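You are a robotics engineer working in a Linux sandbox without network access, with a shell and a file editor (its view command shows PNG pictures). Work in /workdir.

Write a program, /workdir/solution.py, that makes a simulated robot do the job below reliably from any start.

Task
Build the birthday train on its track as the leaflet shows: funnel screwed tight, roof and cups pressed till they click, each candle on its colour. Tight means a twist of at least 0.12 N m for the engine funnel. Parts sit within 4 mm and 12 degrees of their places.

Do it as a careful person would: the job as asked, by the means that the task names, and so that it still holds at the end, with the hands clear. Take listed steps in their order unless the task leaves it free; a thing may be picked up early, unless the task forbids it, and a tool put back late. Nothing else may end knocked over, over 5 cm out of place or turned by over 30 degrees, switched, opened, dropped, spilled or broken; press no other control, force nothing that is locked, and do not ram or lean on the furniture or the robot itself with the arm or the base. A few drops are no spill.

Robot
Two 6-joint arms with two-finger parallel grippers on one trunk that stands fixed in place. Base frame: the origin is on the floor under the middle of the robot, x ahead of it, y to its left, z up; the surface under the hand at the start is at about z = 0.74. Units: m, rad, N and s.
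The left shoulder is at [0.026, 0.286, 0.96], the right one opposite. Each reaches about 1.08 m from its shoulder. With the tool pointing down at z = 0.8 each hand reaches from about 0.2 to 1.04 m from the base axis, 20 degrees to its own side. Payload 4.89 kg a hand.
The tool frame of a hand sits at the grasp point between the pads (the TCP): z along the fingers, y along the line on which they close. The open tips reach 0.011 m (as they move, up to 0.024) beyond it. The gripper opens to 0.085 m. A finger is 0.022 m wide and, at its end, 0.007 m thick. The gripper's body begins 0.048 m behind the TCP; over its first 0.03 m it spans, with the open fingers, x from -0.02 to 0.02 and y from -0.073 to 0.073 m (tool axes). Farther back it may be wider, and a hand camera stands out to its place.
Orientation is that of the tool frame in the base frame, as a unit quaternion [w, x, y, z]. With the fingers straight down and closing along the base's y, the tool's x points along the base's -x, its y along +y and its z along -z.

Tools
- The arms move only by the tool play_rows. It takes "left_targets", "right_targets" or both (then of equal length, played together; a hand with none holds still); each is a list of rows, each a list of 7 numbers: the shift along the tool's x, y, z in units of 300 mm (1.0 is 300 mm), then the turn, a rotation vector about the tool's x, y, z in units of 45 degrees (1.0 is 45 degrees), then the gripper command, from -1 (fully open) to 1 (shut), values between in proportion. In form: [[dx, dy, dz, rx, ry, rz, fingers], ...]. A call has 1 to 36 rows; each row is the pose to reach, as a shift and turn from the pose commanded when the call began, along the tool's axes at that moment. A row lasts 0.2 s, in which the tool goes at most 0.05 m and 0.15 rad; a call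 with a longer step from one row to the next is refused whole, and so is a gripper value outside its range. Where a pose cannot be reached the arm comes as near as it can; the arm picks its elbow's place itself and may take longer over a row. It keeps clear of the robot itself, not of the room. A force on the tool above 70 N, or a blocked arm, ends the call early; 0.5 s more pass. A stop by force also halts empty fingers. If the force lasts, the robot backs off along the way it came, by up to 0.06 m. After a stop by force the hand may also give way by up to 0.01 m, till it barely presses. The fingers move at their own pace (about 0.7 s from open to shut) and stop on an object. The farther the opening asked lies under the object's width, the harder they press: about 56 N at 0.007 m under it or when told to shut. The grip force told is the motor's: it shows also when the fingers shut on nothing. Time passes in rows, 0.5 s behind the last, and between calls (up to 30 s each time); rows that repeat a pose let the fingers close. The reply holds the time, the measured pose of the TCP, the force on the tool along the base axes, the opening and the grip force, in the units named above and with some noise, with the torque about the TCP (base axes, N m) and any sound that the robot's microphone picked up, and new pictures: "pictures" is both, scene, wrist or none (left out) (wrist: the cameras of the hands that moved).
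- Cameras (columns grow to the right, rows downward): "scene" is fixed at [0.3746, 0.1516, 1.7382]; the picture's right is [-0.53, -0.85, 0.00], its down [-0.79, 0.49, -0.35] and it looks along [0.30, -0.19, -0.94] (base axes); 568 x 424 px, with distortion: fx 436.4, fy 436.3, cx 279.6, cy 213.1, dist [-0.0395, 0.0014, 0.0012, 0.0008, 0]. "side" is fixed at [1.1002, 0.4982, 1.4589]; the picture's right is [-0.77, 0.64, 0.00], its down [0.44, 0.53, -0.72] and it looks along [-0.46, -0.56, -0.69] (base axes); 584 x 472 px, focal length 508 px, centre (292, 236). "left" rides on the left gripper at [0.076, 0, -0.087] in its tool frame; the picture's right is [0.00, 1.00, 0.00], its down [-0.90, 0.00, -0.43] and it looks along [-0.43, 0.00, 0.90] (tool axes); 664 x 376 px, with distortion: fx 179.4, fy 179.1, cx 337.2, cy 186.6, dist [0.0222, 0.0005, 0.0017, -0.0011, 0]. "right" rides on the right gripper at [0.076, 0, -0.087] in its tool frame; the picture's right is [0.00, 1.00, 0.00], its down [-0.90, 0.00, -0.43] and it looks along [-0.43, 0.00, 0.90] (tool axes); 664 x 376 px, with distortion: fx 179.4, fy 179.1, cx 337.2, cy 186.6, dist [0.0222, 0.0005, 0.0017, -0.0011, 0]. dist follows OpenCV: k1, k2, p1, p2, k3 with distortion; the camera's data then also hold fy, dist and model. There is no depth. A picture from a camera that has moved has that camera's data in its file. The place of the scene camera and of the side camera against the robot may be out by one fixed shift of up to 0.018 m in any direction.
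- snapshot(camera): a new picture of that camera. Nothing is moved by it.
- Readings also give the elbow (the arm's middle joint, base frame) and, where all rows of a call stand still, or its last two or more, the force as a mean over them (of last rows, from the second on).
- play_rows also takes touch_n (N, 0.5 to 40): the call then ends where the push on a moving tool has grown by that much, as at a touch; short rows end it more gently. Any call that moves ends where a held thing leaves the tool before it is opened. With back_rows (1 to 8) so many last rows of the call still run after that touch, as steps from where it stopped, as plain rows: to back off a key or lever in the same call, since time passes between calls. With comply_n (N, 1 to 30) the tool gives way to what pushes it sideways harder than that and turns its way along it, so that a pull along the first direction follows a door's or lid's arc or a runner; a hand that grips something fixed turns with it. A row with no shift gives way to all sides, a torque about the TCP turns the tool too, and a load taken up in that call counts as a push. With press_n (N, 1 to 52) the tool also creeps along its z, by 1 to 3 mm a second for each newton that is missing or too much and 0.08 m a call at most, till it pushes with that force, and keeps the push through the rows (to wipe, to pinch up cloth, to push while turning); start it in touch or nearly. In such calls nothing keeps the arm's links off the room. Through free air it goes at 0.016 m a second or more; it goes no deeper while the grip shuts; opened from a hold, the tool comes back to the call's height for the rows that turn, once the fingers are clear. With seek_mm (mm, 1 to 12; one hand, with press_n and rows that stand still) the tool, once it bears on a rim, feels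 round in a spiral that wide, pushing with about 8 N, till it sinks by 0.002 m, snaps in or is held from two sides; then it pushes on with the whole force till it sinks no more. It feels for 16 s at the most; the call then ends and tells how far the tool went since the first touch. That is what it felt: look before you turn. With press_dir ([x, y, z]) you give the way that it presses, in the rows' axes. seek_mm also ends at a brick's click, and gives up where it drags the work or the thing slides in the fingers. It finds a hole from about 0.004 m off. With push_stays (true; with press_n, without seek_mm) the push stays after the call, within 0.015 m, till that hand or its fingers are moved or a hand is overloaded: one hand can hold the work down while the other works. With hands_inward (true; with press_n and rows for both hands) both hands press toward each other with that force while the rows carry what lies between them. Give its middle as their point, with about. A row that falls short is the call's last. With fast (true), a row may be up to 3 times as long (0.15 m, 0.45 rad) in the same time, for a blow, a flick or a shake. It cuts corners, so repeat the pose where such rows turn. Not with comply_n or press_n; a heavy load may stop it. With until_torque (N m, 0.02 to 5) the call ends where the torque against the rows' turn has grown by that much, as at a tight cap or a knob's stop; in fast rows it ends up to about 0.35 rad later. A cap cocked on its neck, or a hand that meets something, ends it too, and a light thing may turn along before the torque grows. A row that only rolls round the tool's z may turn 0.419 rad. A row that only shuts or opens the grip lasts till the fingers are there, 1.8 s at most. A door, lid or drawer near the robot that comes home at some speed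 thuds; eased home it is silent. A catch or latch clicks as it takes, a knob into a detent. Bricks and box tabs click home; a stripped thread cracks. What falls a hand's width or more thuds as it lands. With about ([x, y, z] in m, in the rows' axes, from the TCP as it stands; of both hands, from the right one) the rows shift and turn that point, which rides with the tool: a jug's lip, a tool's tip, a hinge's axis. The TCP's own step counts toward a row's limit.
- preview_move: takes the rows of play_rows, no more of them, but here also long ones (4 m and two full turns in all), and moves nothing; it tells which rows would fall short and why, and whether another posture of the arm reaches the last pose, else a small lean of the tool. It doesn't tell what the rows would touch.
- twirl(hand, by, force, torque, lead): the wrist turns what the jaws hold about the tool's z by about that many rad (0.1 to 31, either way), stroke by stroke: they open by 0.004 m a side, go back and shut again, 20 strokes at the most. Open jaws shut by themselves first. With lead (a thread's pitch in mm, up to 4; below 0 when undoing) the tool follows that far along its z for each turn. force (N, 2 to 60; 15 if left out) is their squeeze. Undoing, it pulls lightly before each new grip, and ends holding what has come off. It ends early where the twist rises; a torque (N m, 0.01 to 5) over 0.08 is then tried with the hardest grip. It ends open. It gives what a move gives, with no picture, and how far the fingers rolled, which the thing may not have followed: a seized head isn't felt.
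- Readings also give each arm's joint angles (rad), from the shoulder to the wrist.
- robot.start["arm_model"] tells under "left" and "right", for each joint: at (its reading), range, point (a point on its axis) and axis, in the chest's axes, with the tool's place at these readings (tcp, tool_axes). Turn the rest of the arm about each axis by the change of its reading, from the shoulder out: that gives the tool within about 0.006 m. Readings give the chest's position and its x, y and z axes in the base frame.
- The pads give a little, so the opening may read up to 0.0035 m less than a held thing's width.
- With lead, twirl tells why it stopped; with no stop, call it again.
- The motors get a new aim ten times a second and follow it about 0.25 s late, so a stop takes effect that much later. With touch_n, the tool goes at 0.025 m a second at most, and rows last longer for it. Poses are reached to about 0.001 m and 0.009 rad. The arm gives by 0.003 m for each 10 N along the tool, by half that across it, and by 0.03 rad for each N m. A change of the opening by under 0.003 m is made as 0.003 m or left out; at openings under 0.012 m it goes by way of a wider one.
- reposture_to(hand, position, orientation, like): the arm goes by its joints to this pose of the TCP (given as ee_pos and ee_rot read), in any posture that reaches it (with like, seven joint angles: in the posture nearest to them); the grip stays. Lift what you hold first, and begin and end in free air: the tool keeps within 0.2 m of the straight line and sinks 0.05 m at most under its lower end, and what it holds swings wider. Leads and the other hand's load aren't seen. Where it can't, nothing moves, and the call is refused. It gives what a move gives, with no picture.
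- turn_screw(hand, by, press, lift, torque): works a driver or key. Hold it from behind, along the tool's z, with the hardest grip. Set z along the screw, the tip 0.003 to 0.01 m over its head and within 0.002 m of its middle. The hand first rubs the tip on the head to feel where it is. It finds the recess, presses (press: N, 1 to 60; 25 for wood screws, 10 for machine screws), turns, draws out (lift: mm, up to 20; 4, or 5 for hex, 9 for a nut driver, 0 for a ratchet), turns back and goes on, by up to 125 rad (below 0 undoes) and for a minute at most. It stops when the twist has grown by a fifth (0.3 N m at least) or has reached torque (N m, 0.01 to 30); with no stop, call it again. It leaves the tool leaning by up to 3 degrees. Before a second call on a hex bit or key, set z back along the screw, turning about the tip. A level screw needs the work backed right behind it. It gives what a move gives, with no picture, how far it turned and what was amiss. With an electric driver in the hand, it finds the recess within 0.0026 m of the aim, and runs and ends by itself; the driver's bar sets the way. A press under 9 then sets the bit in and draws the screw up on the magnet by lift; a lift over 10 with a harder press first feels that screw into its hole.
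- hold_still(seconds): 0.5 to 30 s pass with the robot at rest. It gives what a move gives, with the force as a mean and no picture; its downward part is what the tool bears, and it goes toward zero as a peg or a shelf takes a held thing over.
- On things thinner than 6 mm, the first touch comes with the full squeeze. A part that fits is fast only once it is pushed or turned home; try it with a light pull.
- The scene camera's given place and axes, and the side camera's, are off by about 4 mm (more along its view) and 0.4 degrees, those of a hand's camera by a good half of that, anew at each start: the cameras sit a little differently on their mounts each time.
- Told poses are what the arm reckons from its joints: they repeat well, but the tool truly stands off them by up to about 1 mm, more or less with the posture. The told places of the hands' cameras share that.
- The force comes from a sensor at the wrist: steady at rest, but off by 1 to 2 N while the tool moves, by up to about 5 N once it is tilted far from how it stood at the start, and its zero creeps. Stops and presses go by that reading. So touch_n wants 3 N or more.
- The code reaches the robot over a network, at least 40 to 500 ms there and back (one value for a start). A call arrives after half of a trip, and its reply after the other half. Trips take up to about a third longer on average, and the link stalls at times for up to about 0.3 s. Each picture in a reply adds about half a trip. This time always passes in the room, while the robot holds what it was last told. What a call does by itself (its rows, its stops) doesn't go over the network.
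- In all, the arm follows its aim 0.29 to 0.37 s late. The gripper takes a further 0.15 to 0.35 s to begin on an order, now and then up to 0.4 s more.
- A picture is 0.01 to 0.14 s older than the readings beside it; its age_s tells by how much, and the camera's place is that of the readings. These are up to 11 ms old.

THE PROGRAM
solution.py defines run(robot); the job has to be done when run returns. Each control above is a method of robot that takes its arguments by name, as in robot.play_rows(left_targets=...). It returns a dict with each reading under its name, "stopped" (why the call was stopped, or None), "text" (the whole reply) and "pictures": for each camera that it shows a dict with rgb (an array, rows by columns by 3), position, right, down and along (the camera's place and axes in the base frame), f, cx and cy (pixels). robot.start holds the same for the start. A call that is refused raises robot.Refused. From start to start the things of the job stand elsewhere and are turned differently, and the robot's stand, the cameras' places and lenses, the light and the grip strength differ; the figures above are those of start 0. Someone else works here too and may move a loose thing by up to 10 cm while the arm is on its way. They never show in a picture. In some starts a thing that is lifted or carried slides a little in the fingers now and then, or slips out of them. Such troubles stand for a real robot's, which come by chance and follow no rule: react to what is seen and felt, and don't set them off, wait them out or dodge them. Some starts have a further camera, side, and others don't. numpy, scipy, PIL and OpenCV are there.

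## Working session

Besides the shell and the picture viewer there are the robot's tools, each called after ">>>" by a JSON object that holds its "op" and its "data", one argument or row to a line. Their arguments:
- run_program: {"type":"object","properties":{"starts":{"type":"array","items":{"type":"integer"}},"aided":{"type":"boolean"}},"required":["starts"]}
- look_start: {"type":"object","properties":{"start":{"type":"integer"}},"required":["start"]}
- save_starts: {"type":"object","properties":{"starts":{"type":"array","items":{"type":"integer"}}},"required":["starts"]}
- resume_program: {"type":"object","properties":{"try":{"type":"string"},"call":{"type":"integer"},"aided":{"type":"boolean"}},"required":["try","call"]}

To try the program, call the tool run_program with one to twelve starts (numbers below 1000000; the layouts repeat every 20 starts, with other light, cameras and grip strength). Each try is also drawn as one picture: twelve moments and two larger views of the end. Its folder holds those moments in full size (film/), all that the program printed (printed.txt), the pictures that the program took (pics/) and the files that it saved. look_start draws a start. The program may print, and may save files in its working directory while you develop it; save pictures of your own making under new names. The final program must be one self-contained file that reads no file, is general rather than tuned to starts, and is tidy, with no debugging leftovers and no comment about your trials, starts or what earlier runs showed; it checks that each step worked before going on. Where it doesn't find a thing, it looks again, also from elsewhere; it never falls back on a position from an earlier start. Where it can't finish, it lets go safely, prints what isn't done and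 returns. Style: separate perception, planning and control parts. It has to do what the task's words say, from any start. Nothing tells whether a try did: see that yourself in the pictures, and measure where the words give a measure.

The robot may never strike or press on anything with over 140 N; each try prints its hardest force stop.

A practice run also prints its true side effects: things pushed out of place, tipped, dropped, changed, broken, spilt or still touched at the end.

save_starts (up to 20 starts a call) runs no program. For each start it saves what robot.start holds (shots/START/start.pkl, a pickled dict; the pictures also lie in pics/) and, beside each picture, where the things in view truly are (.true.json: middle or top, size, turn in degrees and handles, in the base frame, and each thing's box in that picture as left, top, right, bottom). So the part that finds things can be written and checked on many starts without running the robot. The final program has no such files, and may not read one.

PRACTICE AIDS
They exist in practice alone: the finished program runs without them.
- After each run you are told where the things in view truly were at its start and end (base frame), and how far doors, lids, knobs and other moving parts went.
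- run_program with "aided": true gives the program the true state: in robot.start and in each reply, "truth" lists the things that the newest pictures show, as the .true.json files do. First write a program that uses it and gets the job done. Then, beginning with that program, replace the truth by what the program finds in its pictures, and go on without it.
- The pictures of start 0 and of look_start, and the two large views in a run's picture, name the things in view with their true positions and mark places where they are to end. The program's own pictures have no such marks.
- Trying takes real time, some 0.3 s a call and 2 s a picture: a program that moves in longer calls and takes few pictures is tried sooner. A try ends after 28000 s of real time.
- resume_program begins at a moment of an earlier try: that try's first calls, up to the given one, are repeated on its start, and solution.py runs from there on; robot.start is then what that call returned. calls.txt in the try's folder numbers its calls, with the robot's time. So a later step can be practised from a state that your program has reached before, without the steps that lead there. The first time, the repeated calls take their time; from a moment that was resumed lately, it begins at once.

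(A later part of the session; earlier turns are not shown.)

```bash
cd /workdir && cat src/b_shapes.py src/b1_gripper.py; cat dev/t4.py
```

```text
# Every part has its origin at the bottom, with x toward the rear of the train.

def running_gear(half_length, axles, colour):
    """Wheels, the eye in front and the pin behind."""
    end = half_length + 12
    tongue = np.vstack([arc((-end, 0), 7.4, 90, 270, 9), [(-half_length, -7.4), (-half_length, 7.4)]])
    pieces = [prism(tongue, 15.3, 20.7, "wood", smooth=True),
              lathe([(3.9, 15.3), (3.9, 20.7)], HOLE, (-end, 0), sides=16),
              box(half_length, end + 6.9, -6.8, 6.8, 8, 13.5, "wood"),
              lathe([(3, 13.5), (3, 25.4), (1.7, 26.9)], "wood", (end, 0), sides=12)]
    for x, s in itertools.product(axles, (-1, 1)):
        rim = [(9.7, s * 18.9), (10.4, s * 19.7), (10.4, s * 22.7), (9.7, s * 23.5)]
        pieces += [lathe(rim, colour, (x, 10.5), "y", 16),
                   lathe([(3, s * 17), (3, s * 24.5)], "wood", (x, 10.5), "y", 8)]
    return pieces


def wagon_pieces(colour):
    return [box(-28, 28, -17, 17, 8, 28, colour),
            lathe([(9.2, 17), (9.2, 28)], HOLE)] + running_gear(28, (-16, 16), "white")


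def chassis_pieces():
    return [box(-49.7, 49.7, -16.7, 16.7, 8.8, 21.7, "black"),
            square_post([(5.1, 21.7), (5.1, 49.6), (3.6, 51.6)], "wood", -22),
            lathe([(3, 51.6), (3, 61.4)], "steel", (-22, 0), sides=12),
            square_post([(5.1, 21.7), (5.1, 59.3), (3.6, 61.3)], "wood", 32),
            lathe([(3, 61.3), (3, 67), (2.2, 68)], "wood", (32, 0), sides=12),
            ] + running_gear(50, (-34, 0, 34), "red")


def boiler_pieces():
    barrel = np.vstack([arc((0, 15.15), 16.45, -67, 67, 9), arc((0, 15.15), 16.45, 113, 247, 9)])
    return [prism(barrel, -27.7, 34.7, "red", "x", True),
            square_post([(5.3, 0), (5.3, 30.3)], HOLE),
            lathe([(5.45, 30.3), (5.45, 34.8), (2.45, 37.8)], "brass", (24, 0), sides=16),
            lathe([(7.8, -29.8), (7.8, -27.7)], "brass", (0, 15.15), "x", 16)]


def cab_pieces():
    window = rounded_rectangle(-8.1, 8.1, 18.4, 34.8, 2.5)
    return [prism(rounded_rectangle(-16.9, 16.9, -16.9, 16.9, 1.5), 0, 40.1, "blue", smooth=True),
            square_post([(5.35, 0), (5.35, 40.1)], HOLE),
            ] + [prism(window, s * 16, s * 17, "cream", axis, True) for axis in "xy" for s in (-1, 1)]


def roof_pieces():
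    return [prism(rounded_rectangle(-21, 21, -21, 21, 1.5), 0, 8, "red", smooth=True),
            square_post([(20.5, 8), (13.5, 15)], "red"),
            lathe([(3.4, 0), (3.4, 7.5)], HOLE, sides=12)]


def funnel_pieces():
    return [lathe([(8.85, 0), (8.85, 12.4)], "black"),
            lathe([(8.85, 12.4), (12.7, 21.5), (12.7, 29.25)], "black")]


def cup_pieces():
    return [lathe([(7.75, 0), (8.75, 1), (8.75, 10.8)], "brass"),
            lathe([(13.5, 10.8), (13.5, 18.65)], "brass"),
            lathe([(6.7, 3), (6.7, 18.65)], HOLE), lathe([(6.7, 18.3), (7.05, 18.65)], HOLE)]


def candle_pieces(colour):
    return [lathe([(5.1, 0), (5.9, 0.8), (5.9, 63.6), (1.5, 70)], colour, sides=16)]


def sun_pieces():
    middle = (0, 66.3)
    tips, dips = arc(middle, 25.6, 90, 450, 11), arc(middle, 18.8, 72, 432, 11)
    outlines = [rectangle(-9.85, 9.85, 0, 60)] + [[middle, dips[k], tips[k], dips[k + 1]] for k in range(10)]
    return [prism(outline, -3.8, 3.8, "orange", "y") for outline in outlines]


def number_pieces():
    outlines = [rectangle(-9.65, 9.65, 0, 30), rectangle(-0.9, 9.65, 30, 92), rectangle(-28.85, 18.6, 44.55, 54),
                [(-28.85, 54), (-18.1, 54), (-0.9, 79.8), (-0.9, 92), (-4, 92)]]
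    return [prism(outline, -3.7, 3.7, "green", "y") for outline in outlines]


TRACK_SLOTS = [(110.8, 54.9, 11), (300.7, 54.9, 11)]
CANDLE_HOLES = [(x, 0, 5) for x in (-63, -21, 21, 63)]
FIGURE_HOLES = [(x, 0, 5) for x in (-35, 35)]


def track_pieces():
    """The origin is under the buffer's pin."""
    strips = [(-37.45, -24.6, "wood"), (-24.6, -17.1, "groove"), (-17.1, 17.1, "wood"),
              (17.1, 24.6, "groove"), (24.6, 69.8, "wood")]
    return [box(-14, 462, y0, y1, 0, 13.95, material) for y0, y1, material in strips] + [
        box(-14, 462, 39.8, 69.8, 13.95, 25, "maple"),
        box(-11.6, 6.5, -9.75, 9.75, 13.95, 25, "red"),
        lathe([(3, 25), (3, 36.6), (1.7, 38.1)], "wood", sides=12),
    ] + [box(x - 10.3, x + 10.3, y - 4.3, y + 4.3, z, 25, HOLE) for x, y, z in TRACK_SLOTS]


def candle_rack_pieces():
    return [prism(rounded_rectangle(-84.6, 84.6, -21.9, 21.9, 3), 0, 23, "wood", smooth=True)] + [
        lathe([(6.85, z), (6.85, 23)], HOLE, (x, y), sides=16) for x, y, z in CANDLE_HOLES]


def figure_rack_pieces():
    return [prism(rounded_rectangle(-64.8, 64.8, -17.9, 17.9, 3), 0, 23.2, "wood", smooth=True)] + [
        box(x - 11, x + 11, -4.5, 4.5, z, 23.2, HOLE) for x, _, z in FIGURE_HOLES]


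LEAFLET_LEAN = turn([-30.4 * DEG, 0, 0])
LEAFLET_WAGONS = [(321, 41), (347, 41), (373, 41), (399, 41)]
LEAFLET_FIGURES = [(143, 68), (199, 62)]


def on_leaflet(outline, behind=0.0):
    return ring(outline, behind, "y") @ LEAFLET_LEAN.T


def print_pieces():
    """The two large pictures of the finished train, by which the leaflet is found."""
    outlines = rectangle(263.3, 418.5, 28.9, 64.6), [(99, 42), (243, 22), (251, 45), (108, 64)]
    return [Piece([on_leaflet(outline, -0.2), on_leaflet(outline)], "print") for outline in outlines]


def leaflet_pieces():
    """The sheet and the room that its stand takes behind it."""
    sheet = rectangle(-4, 438, 0, 313)
    return [Piece([on_leaflet(sheet), on_leaflet(sheet, 15)], "paper"),
            prism([(3, 0), (190, 0), (110, 182)], 0, 434, "paper", "x")]


@dataclass(frozen=True)
class Grip:
    """The pads close along `axis` on a point of a part; their tips pass it by `depth` (mm)."""
    point: tuple
    axis: str
    width: float
    depth: float
    penalty: float = 0.0


class Kind:
    """What all things of one sort share; `turns` is the order of their symmetry about z."""

    def __init__(self, pieces, colour, turns=1, grips=(), falls=(), coupling=0):
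        self.coupling = coupling * MM
        self.solid, self.colour, self.turns, self.grips = Solid(pieces), colour, turns, grips
        coloured = np.vstack([piece.rings.reshape(-1, 3) for piece in pieces if piece.material == colour])
        self.heart = (coloured.min(0) + coloured.max(0)) / 2
        self.symmetries = [pose(rotation=turn_z(2 * np.pi * k / turns)) for k in range(turns)]
        self.rests = [np.eye(4)] + [self.solid.resting_on(down) for down in falls]


ROUND = 24
THIN = 10 * MM
SIDES, ENDS, TOP = [(0, 1, 0), (0, -1, 0)], [(1, 0, 0), (-1, 0, 0)], [(0, 0, 1)]
WAGON_COLOURS = ("pink", "teal", "yellow", "purple")

TRACK = Kind(track_pieces(), "wood")
LEAFLET = Kind(leaflet_pieces(), "paper")
LEAFLET_PRINTS = Solid(print_pieces())
CANDLE_RACK = Kind(candle_rack_pieces(), "wood", 2)
FIGURE_RACK = Kind(figure_rack_pieces(), "wood", 2)
CHASSIS_GRIPS = [Grip((0, 0, 15), "y", 47, 5)] + [
    Grip(post, axis, 10.2, 8, 2) for post in ((-22, 0, 38), (32, 0, 46)) for axis in "xy"]
BOILER_GRIPS = [Grip((3, 0, 15), "y", 33, 7), Grip((2.7, 0, 15), "x", 64, 7, 1.5)] + [
    Grip((x, 0, 15), "y", 33, 7, 2) for x in (-17, 24)]
WAGON_GRIPS = [Grip((0, 0, 15), "y", 47, 5), Grip((0, 0, 25), "y", 34, 2, 2)] + [
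    Grip((0, y, z), "x", 56, 2, 3) for y in (-15, 15) for z in (11, 25)]
CAB_GRIPS = [Grip((0, 0, 28), "y", 34, 9), Grip((0, 0, 15), "y", 34, 6, 1.5)]
ROOF_GRIPS = [Grip((0, 0, 5), "y", 42, 2.5), Grip((0, 0, 5), "y", 42, 0.8, 1)]
FUNNEL_GRIPS = [Grip((0, 0, 25), "y", 25.6, 6), Grip((0, 0, 6), "y", 17.7, 4, 2)]
CUP_GRIPS = [Grip((0, 0, 15), "y", 27, 2), Grip((0, 0, 5), "y", 17.5, 3, 2)]
CANDLE_GRIPS = [Grip((0, 0, 52), "y", 12, 8)]
SUN_GRIPS = [Grip((0, 0, 70), "y", 8, 8), Grip((0, 0, 66), "x", 48.7, 11, 1.5)] + [
    Grip((0, 1.3, z), "x", width, 2, 4) for z, width in ((12, 19.7), (30, 19.7), (58.4, 48.7), (74.2, 48.7))]
NUMBER_GRIPS = [Grip((2, 0, 74), "y", 8, 8), Grip((-5.1, 0, 49), "x", 47.5, 7, 2.5)] + [
    Grip((x, y, z), "x", width, 2, 4) for x, z, width in ((0, 15, 19.3), (-5.1, 49, 47.5)) for y in (-1.3, 1.3)]

CHASSIS = Kind(chassis_pieces(), "black", 1, CHASSIS_GRIPS, SIDES, 62)
BOILER = Kind(boiler_pieces(), "red", 1, BOILER_GRIPS, SIDES + ENDS + TOP)
CAB = Kind(cab_pieces(), "blue", 4, CAB_GRIPS, ENDS[:1] + TOP)
ROOF = Kind(roof_pieces(), "red", 4, ROOF_GRIPS, ENDS[:1] + TOP)
FUNNEL = Kind(funnel_pieces(), "black", ROUND, FUNNEL_GRIPS, ENDS[:1] + TOP)
CUP = Kind(cup_pieces(), "brass", ROUND, CUP_GRIPS, [(1, 0, 0), (1, 0, 0.4)] + TOP)
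SUN = Kind(sun_pieces(), "orange", 2, SUN_GRIPS, SIDES[:1])
NUMBER = Kind(number_pieces(), "green", 1, NUMBER_GRIPS, SIDES)
WAGONS = {colour: Kind(wagon_pieces(colour), colour, 1, WAGON_GRIPS, SIDES + TOP, 40) for colour in WAGON_COLOURS}
CANDLES = {colour: Kind(candle_pieces(colour), colour, ROUND, CANDLE_GRIPS, ENDS[:1]) for colour in WAGON_COLOURS}


def tip_of(gap):
    """How far the fingertips reach beyond the TCP at an opening."""
    return np.sqrt(0.0575 ** 2 - (gap / 2 - 0.0057) ** 2) - 0.033


def finger_pieces(gap_mm, grow):
    g, tip = gap_mm / 2, tip_of(gap_mm * MM) / MM
    pieces = [box(-20 - grow, 20 + grow, -74, 74, -100, -48 + grow, "black")]
    for s in (-1, 1):
        inner = s * (g - grow / 3)
        pieces += [
            box(-11 - grow, 11 + grow, inner, s * (g + 7 + grow), tip - 38, tip + grow, "black"),
            box(-8 - grow, 8 + grow, s * (g + 5), s * (g + 14 + grow), tip - 38, tip - 5 + grow, "black"),
            prism([(inner, tip - 37 + grow), (s * (g + 31 + grow), tip - 42 + grow),
                   (s * (72 + grow), -60), (s * min(g - grow, 5), -60)], -19 - grow, 19 + grow, "black", "x")]
    return pieces


@functools.lru_cache(None)
def finger_shapes(gap_mm, grow=3):
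    """What the fingers hide from the hand's own camera, in the tool frame."""
    return Solid(finger_pieces(gap_mm, grow))


@functools.lru_cache(None)
def hand_shape(gap_mm):
    """The whole hand with its camera and wrist, in the tool frame."""
    return Solid(finger_pieces(gap_mm, 0) + [
        lathe([(42, -215), (42, -98)], "black", sides=8), lathe([(60, -300), (60, -200)], "black", sides=8),
        box(-57, -20, -17, 17, -122, -84, "black"), box(20, 97, -28, 28, -120, -80, "black")])
# Monte Carlo of the planner: t4.py mode seed n [part indices]
exec(open('/workdir/dev/dumps.py').read())
import collections
mode=sys.argv[1]; rng=np.random.default_rng(int(sys.argv[2])); n=int(sys.argv[3]); ks=list(map(int,sys.argv[4:])) or list(range(19))
F={}
for f in sorted([min(glob.glob(d+'/state*.pkl'),key=lambda f:int(f.split('state')[1][:-4])) for d in glob.glob('runs/01[5-9]_start*')+glob.glob('runs/02*_start*') if glob.glob(d+'/state[23][0-9].pkl')]): F[int(f.split('start')[1].split('/')[0])%20]=f
res=collections.defaultdict(list)
def solve(P,step):
    out=[]; t0=time.process_time()
    for i in range(5):
        try: p=P.plan(step)
        except Setback: out.append('!!'); break
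        out.append(f"{p.hand.side[0]}{p.grasp.grip.axis}{p.grasp.grip.width:.0f}p{p.grasp.penalty:.0f}:{tl(p.pick.tool)}/{tl(p.place.tool)}")
        if p.step is step: break
        p.step.part.put(p.place.part,p.step.base)
    else: out.append('!!loop')
    return out,time.process_time()-t0
if mode=='plain':
    for L in sorted(F):
        w,N,H,steps=load_state(F[L]); P=Planner(w,H); o=[]; T=0
        for s in steps:
            out,t=solve(P,s); T+=t; s.part.put(s.goal(),s.base)
            if len(out)>1 or not out[0].endswith('p0:0/0'): o.append(s.part.name+' '+'>'.join(out))
        print(L,round(T),o,flush=True)
    sys.exit()
for i in range(n):
    L=rng.choice(sorted(F)); k=ks[i%len(ks)]; w,N,H,steps=load_state(F[L]); P=Planner(w,H)
    for s in steps[:k]: s.part.put(s.goal(),s.base)
    s=steps[k]; t=s.part
    if mode=='move' and t.base: continue
    for _ in range(200):
        a=rng.uniform(0,7); r=rng.uniform(.04,.1); ri=0
        if mode=='any':
            side=rng.choice([-1,1]); c=apply(w.leaflet.pose,(.217+side*(.217+rng.uniform(.02,.16)),rng.uniform(-.08,.16),0))
            if t.base: t=t.base
            T=pose((0,0,.74),turn_z(a if t not in w.racks else heading(t.pose)+rng.uniform(-.4,.4))); T=shifted(T,(c-apply(T,t.solid.centre))*(1,1,0))
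            if min(np.linalg.norm((c-h.arm.base)[:2]) for h in H)>1.03 or touches(t.solid,T,[(o.solid,o.pose) for o in w.things if o is not t and o.base is not t],.015): continue
            break
        elif mode=='move': T=nudged(t.pose,np.array([r*np.cos(a),r*np.sin(a),0,0,0,rng.uniform(-.3,.3)]),t.middle)
        else:
            ri=rng.integers(1,len(t.kind.rests)); c=t.middle+rng.uniform(0,1)*(s.goal()[:3,3]-t.middle)+rng.normal(0,.02,3)
            T=pose((0,0,.74),turn_z(a))@t.kind.rests[ri]; T=shifted(T,(c-apply(T,t.solid.centre))*(1,1,0))
        c=apply(T,t.solid.centre)
        if not touches(t.solid,T,w.solids(t),.003) and .36<c[0]<1.1 and -.56<c[1]<.5: break
    else: continue
    t.put(T); out,tt=solve(P,s); t=s.part; name=t.name.split()[-1] if 'cup' not in t.name else 'cup'
    res[name,ri].append(('!!' not in out[-1],len(out),tt))
    if '!!' in out[-1] or tt>25 or '-v' in mode: print(i,L,t.name,ri,apply(inverse(w.leaflet.pose),c)[:2].round(3),c.round(3),round(heading(T)/DEG),out,round(tt,1),flush=True)
    if '!!' in out[-1]: pickle.dump((F[L],k,T),open(f'/tmp/fail_{mode}_{sys.argv[2]}_{i}.pkl','wb'))
for k,v in sorted(res.items()): v=np.array(v,float); print(k,'n',len(v),'ok',int(v[:,0].sum()),'transfers %.1f'%v[:,1].mean(),'cpu %.1f max %.1f'%(v[:,2].mean(),v[:,2].max()))
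```

```bash
cd /workdir && cat src/a_geometry.py; cat dev/ed.py dev/build.py dev/drops.py
```

```text
"""Build the birthday train on its track, in the order of the leaflet.

The file has four layers:
  shapes      solid models of the kit and the gripper, made of convex pieces
  perception  finds these models in the pictures and measures their poses
  planning    arm kinematics, collision tests and the choice of grasps
  control     motions, insertions and the checks after each step

Lengths are in metres and poses are 4x4 matrices, except in the shape
definitions, which are in millimetres.
"""
import contextlib
import functools
import itertools
import re
from dataclasses import dataclass, field

import cv2
import numpy as np
from scipy.linalg import block_diag
from scipy.ndimage import distance_transform_edt, gaussian_filter
from scipy.spatial import ConvexHull
from scipy.spatial.transform import Rotation

MM = 0.001
DEG = np.pi / 180
UP = np.array([0.0, 0.0, 1.0])
TABLE_Z = 0.74


# =============================================================================
# Rigid motions
# =============================================================================

def pose(position=(0, 0, 0), rotation=None):
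    T = np.eye(4)
    T[:3, 3] = position
    if rotation is not None:
        T[:3, :3] = rotation
    return T


def turn(rotvec):
    return cv2.Rodrigues(np.asarray(rotvec, float))[0]


def turn_z(angle):
    return turn([0.0, 0.0, angle])


def rotvec_of(R):
    return Rotation.from_matrix(R[:3, :3]).as_rotvec()


def inverse(T):
    return pose(-T[:3, :3].T @ T[:3, 3], T[:3, :3].T)


def apply(T, points):
    return np.asarray(points, float) @ T[:3, :3].T + T[:3, 3]


def shifted(T, shift):
    return pose(T[:3, 3] + shift, T[:3, :3])


def raised(T, height):
    return shifted(T, height * UP)


def unit(v):
    return v / (np.linalg.norm(v, axis=-1, keepdims=True) + 1e-12)


def heading(T):
    return np.arctan2(T[1, 0], T[0, 0])


def wrap(angle, period=2 * np.pi):
    return (angle + period / 2) % period - period / 2


def angle_between(a, b):
    return np.arccos(np.clip(unit(a) @ unit(b), -1, 1))


def turn_onto(a, b):
    """The shortest rotation that takes direction a to direction b."""
    axis = np.cross(a, b)
    return turn((unit(axis) if np.linalg.norm(axis) > 1e-9 else np.array([1.0, 0, 0])) * angle_between(a, b))


def nudged(T, delta, about):
    """A pose after a small shift (delta[:3]) and a turn (delta[3:]) about a point."""
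    R = turn(delta[3:])
    return pose(about + R @ (T[:3, 3] - about) + delta[:3], R @ T[:3, :3])


# =============================================================================
# Shapes
# =============================================================================

HOLE = "hole"


class Piece:
    """A convex solid through a stack of rings (mm); of material HOLE, it is cut out."""

    def __init__(self, rings, material, smooth=False):
        self.rings = rings = np.asarray(rings, float) * MM
        self.material = material
        m, n, _ = rings.shape
        ahead = np.roll(rings, -1, 1)
        caps = np.cross(rings, ahead).sum(1)[[0, -1]]
        sides = np.cross(ahead[1:] - rings[:-1], rings[1:] - ahead[:-1]).reshape(-1, 3)
        on_face = np.vstack([rings[0, 0], rings[-1, 0], rings[:-1].reshape(-1, 3)])
        normals = np.vstack([caps, sides])
        normals /= np.linalg.norm(normals, axis=1, keepdims=True)
        normals *= np.sign(((on_face - rings.mean((0, 1))) * normals).sum(1))[:, None]
        self.normals, self.offsets = normals, (normals * on_face).sum(1)
        face = 2 + np.arange((m - 1) * n).reshape(m - 1, n)
        below = np.vstack([np.zeros(n, int), face]).ravel()
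        above = np.vstack([face, np.ones(n, int)]).ravel()
        self.starts = np.vstack([rings.reshape(-1, 3), rings[:-1].reshape(-1, 3)])
        self.ends = np.vstack([ahead.reshape(-1, 3), rings[1:].reshape(-1, 3)])
        self.left = normals[np.concatenate([below, np.roll(face, 1, 1).ravel()])]
        self.right = normals[np.concatenate([above, face.ravel()])]
        self.sharp = (self.left * self.right).sum(1) < np.cos(25 * DEG)
        if smooth:
            self.sharp[m * n:] = False


def ring(outline, level, axis="z"):
    """A flat outline at `level` along an axis; it lies in the two other axes, in their order."""
    return np.insert(np.asarray(outline, float), "xyz".index(axis), level, axis=1)


def prism(outline, low, high, material, axis="z", smooth=False):
    return Piece([ring(outline, low, axis), ring(outline, high, axis)], material, smooth)


def rectangle(x0, x1, y0, y1):
    return [(x0, y0), (x1, y0), (x1, y1), (x0, y1)]


def box(x0, x1, y0, y1, z0, z1, material):
    return prism(rectangle(x0, x1, y0, y1), z0, z1, material)


def arc(centre, radius, first, last, count):
    angles = np.linspace(first, last, count) * DEG
    return np.asarray(centre) + radius * np.stack([np.cos(angles), np.sin(angles)], 1)


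def lathe(profile, material, centre=(0, 0), axis="z", sides=24):
    """A round piece from its (radius, level) profile."""
    grow = 1 + (np.pi / sides) ** 2 / 3
    return Piece([ring(arc(centre, r * grow, 0, 360, sides + 1)[:-1], z, axis) for r, z in profile],
                 material, True)


def square_post(profile, material, x=0.0):
    """A square piece from its (half width, level) profile."""
    return Piece([ring(rectangle(x - h, x + h, -h, h), z) for h, z in profile], material)


def rounded_rectangle(x0, x1, y0, y1, r):
    return np.vstack([arc((x1 - r, y1 - r), r, 0, 90, 3), arc((x0 + r, y1 - r), r, 90, 180, 3),
                      arc((x0 + r, y0 + r), r, 180, 270, 3), arc((x1 - r, y0 + r), r, 270, 360, 3)])


class Solid:
    """A union of convex pieces less its holes."""

    def __init__(self, pieces):
        self.pieces = pieces = sorted(pieces, key=lambda p: p.material == HOLE)
        self.count = sum(p.material != HOLE for p in pieces)
        self.materials = np.array([p.material for p in pieces])
        for name in ("normals", "offsets", "starts", "ends", "left", "right", "sharp"):
            setattr(self, name, np.concatenate([getattr(p, name) for p in pieces]))
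        sizes = [len(p.offsets) for p in pieces]
        self.first_face = np.cumsum([0] + sizes[:-1])
        self.piece_of_face = np.repeat(np.arange(len(pieces)), sizes)
        self.edge_of_hole = np.repeat(self.materials == HOLE, [len(p.starts) for p in pieces])
        self.vertices = np.vstack([p.rings.reshape(-1, 3) for p in pieces[:self.count]])
        self.low, self.high = self.vertices.min(0), self.vertices.max(0)
        self.centre = (self.low + self.high) / 2
        self.radius = np.linalg.norm(self.vertices - self.centre, axis=1).max()

    def outline(self):
        """Points along all edges, a few millimetres apart."""
        points = np.vstack([np.linspace(a, b, 2 + min(int(np.linalg.norm(b - a) / (4 * MM)), 24))
                            for a, b in zip(self.starts[~self.edge_of_hole], self.ends[~self.edge_of_hole])])
        return points[np.unique(np.round(points / (2 * MM)), axis=0, return_index=True)[1]]

    def cast(self, origin, rays):
        """Distance, material and normal where unit rays from one origin first hit."""
        depth = np.full(len(rays), np.inf)
        material = np.full(len(rays), "", "U8")
        normal = np.zeros((len(rays), 3))
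        to_centre = self.centre - origin
        near = np.flatnonzero(to_centre @ to_centre - (rays @ to_centre) ** 2 < self.radius ** 2)
        if not len(near):
            return depth, material, normal
        slope = (rays[near] @ self.normals.T).astype(np.float32)
        slope[np.abs(slope) < 1e-9] = 1e-9
        reach = (self.offsets - self.normals @ origin).astype(np.float32) / slope
        entering = np.where(slope < 0, reach, np.float32(-9))
        enter = np.maximum.reduceat(entering, self.first_face, 1)
        leave = np.minimum.reduceat(np.where(slope > 0, reach, np.float32(9)), self.first_face, 1)
        start = enter[:, :self.count]
        inside = np.zeros(start.shape, bool)
        for _, k in itertools.product(range(2), range(self.count, len(self.pieces))):
            cut = (enter[:, k, None] < start + 0.02 * MM) & (start < leave[:, k, None])
            start = np.where(cut, leave[:, k, None], start)
            inside |= cut
        start = np.where((start < leave[:, :self.count] - 0.03 * MM) & (start > 0), start, np.inf)
        piece = start.argmin(1)
        rows = np.arange(len(near))
        face = np.where(self.piece_of_face == piece[:, None], entering, -99).argmax(1)
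        depth[near] = start[rows, piece]
        material[near] = np.where(inside[rows, piece], HOLE, self.materials[piece])
        material[np.isinf(depth)] = ""
        normal[near] = self.normals[face]
        return depth, material, normal

    def distance(self, points):
        """A lower bound of each point's distance from the solid, holes taken as filled."""
        planes = points @ self.normals.T - self.offsets
        return np.maximum.reduceat(planes, self.first_face, 1)[:, :self.count].min(1)

    def is_near(self, points, margin):
        points = points[((points > self.low - margin) & (points < self.high + margin)).all(1)]
        return len(points) > 0 and self.distance(points).min() < margin

    def resting_on(self, down):
        """The pose in which the solid lies on a level with its side in direction `down`."""
        planes = ConvexHull(self.vertices).equations
        plane = planes[np.argmax(planes[:, :3] @ down / -(planes[:, :3] @ self.centre + planes[:, 3]))]
        return pose(-plane[3] * UP, turn_onto(plane[:3], -UP))


def lowest(solid, T):
    return (solid.vertices @ T[2, :3]).min() + T[2, 3]


def highest(solid, T):
    return (solid.vertices @ T[2, :3]).max() + T[2, 3]


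def touches(solid, T, others, margin):
    """Whether a solid comes within a margin of any of some (solid, pose) pairs."""
    back = inverse(T)
    for other, other_pose in others:
        relative = back @ other_pose
        middle = apply(relative, other.centre)
        if np.linalg.norm(middle - np.clip(middle, solid.low, solid.high)) > other.radius + margin:
            continue
        if (solid.is_near(apply(relative, other.outline), margin)
                or other.is_near(apply(inverse(relative), solid.outline), margin)):
            return True
    return False
def sub(f,a,b,n=1):
    f='/workdir/src/'+f if '/' not in f else f
    s=open(f).read(); assert s.count(a)>=1,(f,a); open(f,'w').write(s.replace(a,b) if n==0 else s.replace(a,b,n))
def between(f,a,b,new):
    f='/workdir/src/'+f if '/' not in f else f
    s=open(f).read(); i=s.index(a); j=s.index(b,i) if b else len(s); open(f,'w').write(s[:i]+new+s[j:])
import glob,sys,re
src=[open(f).read() for f in sorted(glob.glob('/workdir/src/*.py'))]
s=''.join(src)
if 'final' in sys.argv:
    s=''.join(l for l in s.splitlines(True) if not re.match(r'\s*log\(',l))
else:
    s+='\n\n'+open('/workdir/dev/logger.py').read()
    for f in sys.argv[1:]: s+='\n\n'+open(f).read()
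open('/workdir/solution.py','w').write(s); compile(s,'solution.py','exec'); print(len(s.splitlines()),'lines')
# practice only: let parts fall on the way, to exercise the recovery
_rng=np.random.default_rng(); _dropped=set(); _deliver=Builder.deliver
def _deliver2(s,tr):
    step,hand=tr.step,tr.hand; part=step.part
    if part.name.split()[-1] in DROP or part.name in DROP:
      if part not in _dropped and step.base and _rng.random()<PDROP:
        _dropped.add(part); goal=raised(tr.place.tool,tr.place.lift)
        cs=hand.arm.route(hand.pose,goal,hand.spread,s.crew.obstacles(hand),hand.load); path=[]; last=hand.pose
        for c in cs: path+=hand.arm.between(last,c,.01); last=c
        T=path[int(len(path)*_rng.uniform(*WHERE))]
        for k in range(40):
            d=unit(T[:3,2]+_rng.normal(0,TILT,3)*(1,1,0)); U=hand.arm.tool_pose(T[:3,3]+(0,0,.002*k),d,hand.arm.slack_and_roll(T)[1])
            if d[2]<-.5 and s.crew.is_clear(hand,U): T=U; break
        s.crew.bring(hand,T); print('DROP',part.name,_f(part.middle,1,3),'up %.2f'%part.pose[2,2])
        part.put(part.pose); hand.load=None; hand.set_gap(min(hand.gap+.02,.085))
        raise Setback(f'practice drop of the {part.name}')
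    return _deliver(s,tr)
Builder.deliver=_deliver2
_co=Builder.carry_out
def _wt(s):
    for step in s.steps:
        log("begin", s)
        if not step.done:
            try: persist(functools.partial(s.carry_out, step), functools.partial(s.recover, step))
            except Setback:
                print('Giving up on',step.part.name); s.let_go()
                if step.part.kind.coupling or step.part.kind is CUP: raise
    raise Setback('end of practice')
Builder.work_through=_wt
ATTEMPTS=4
```

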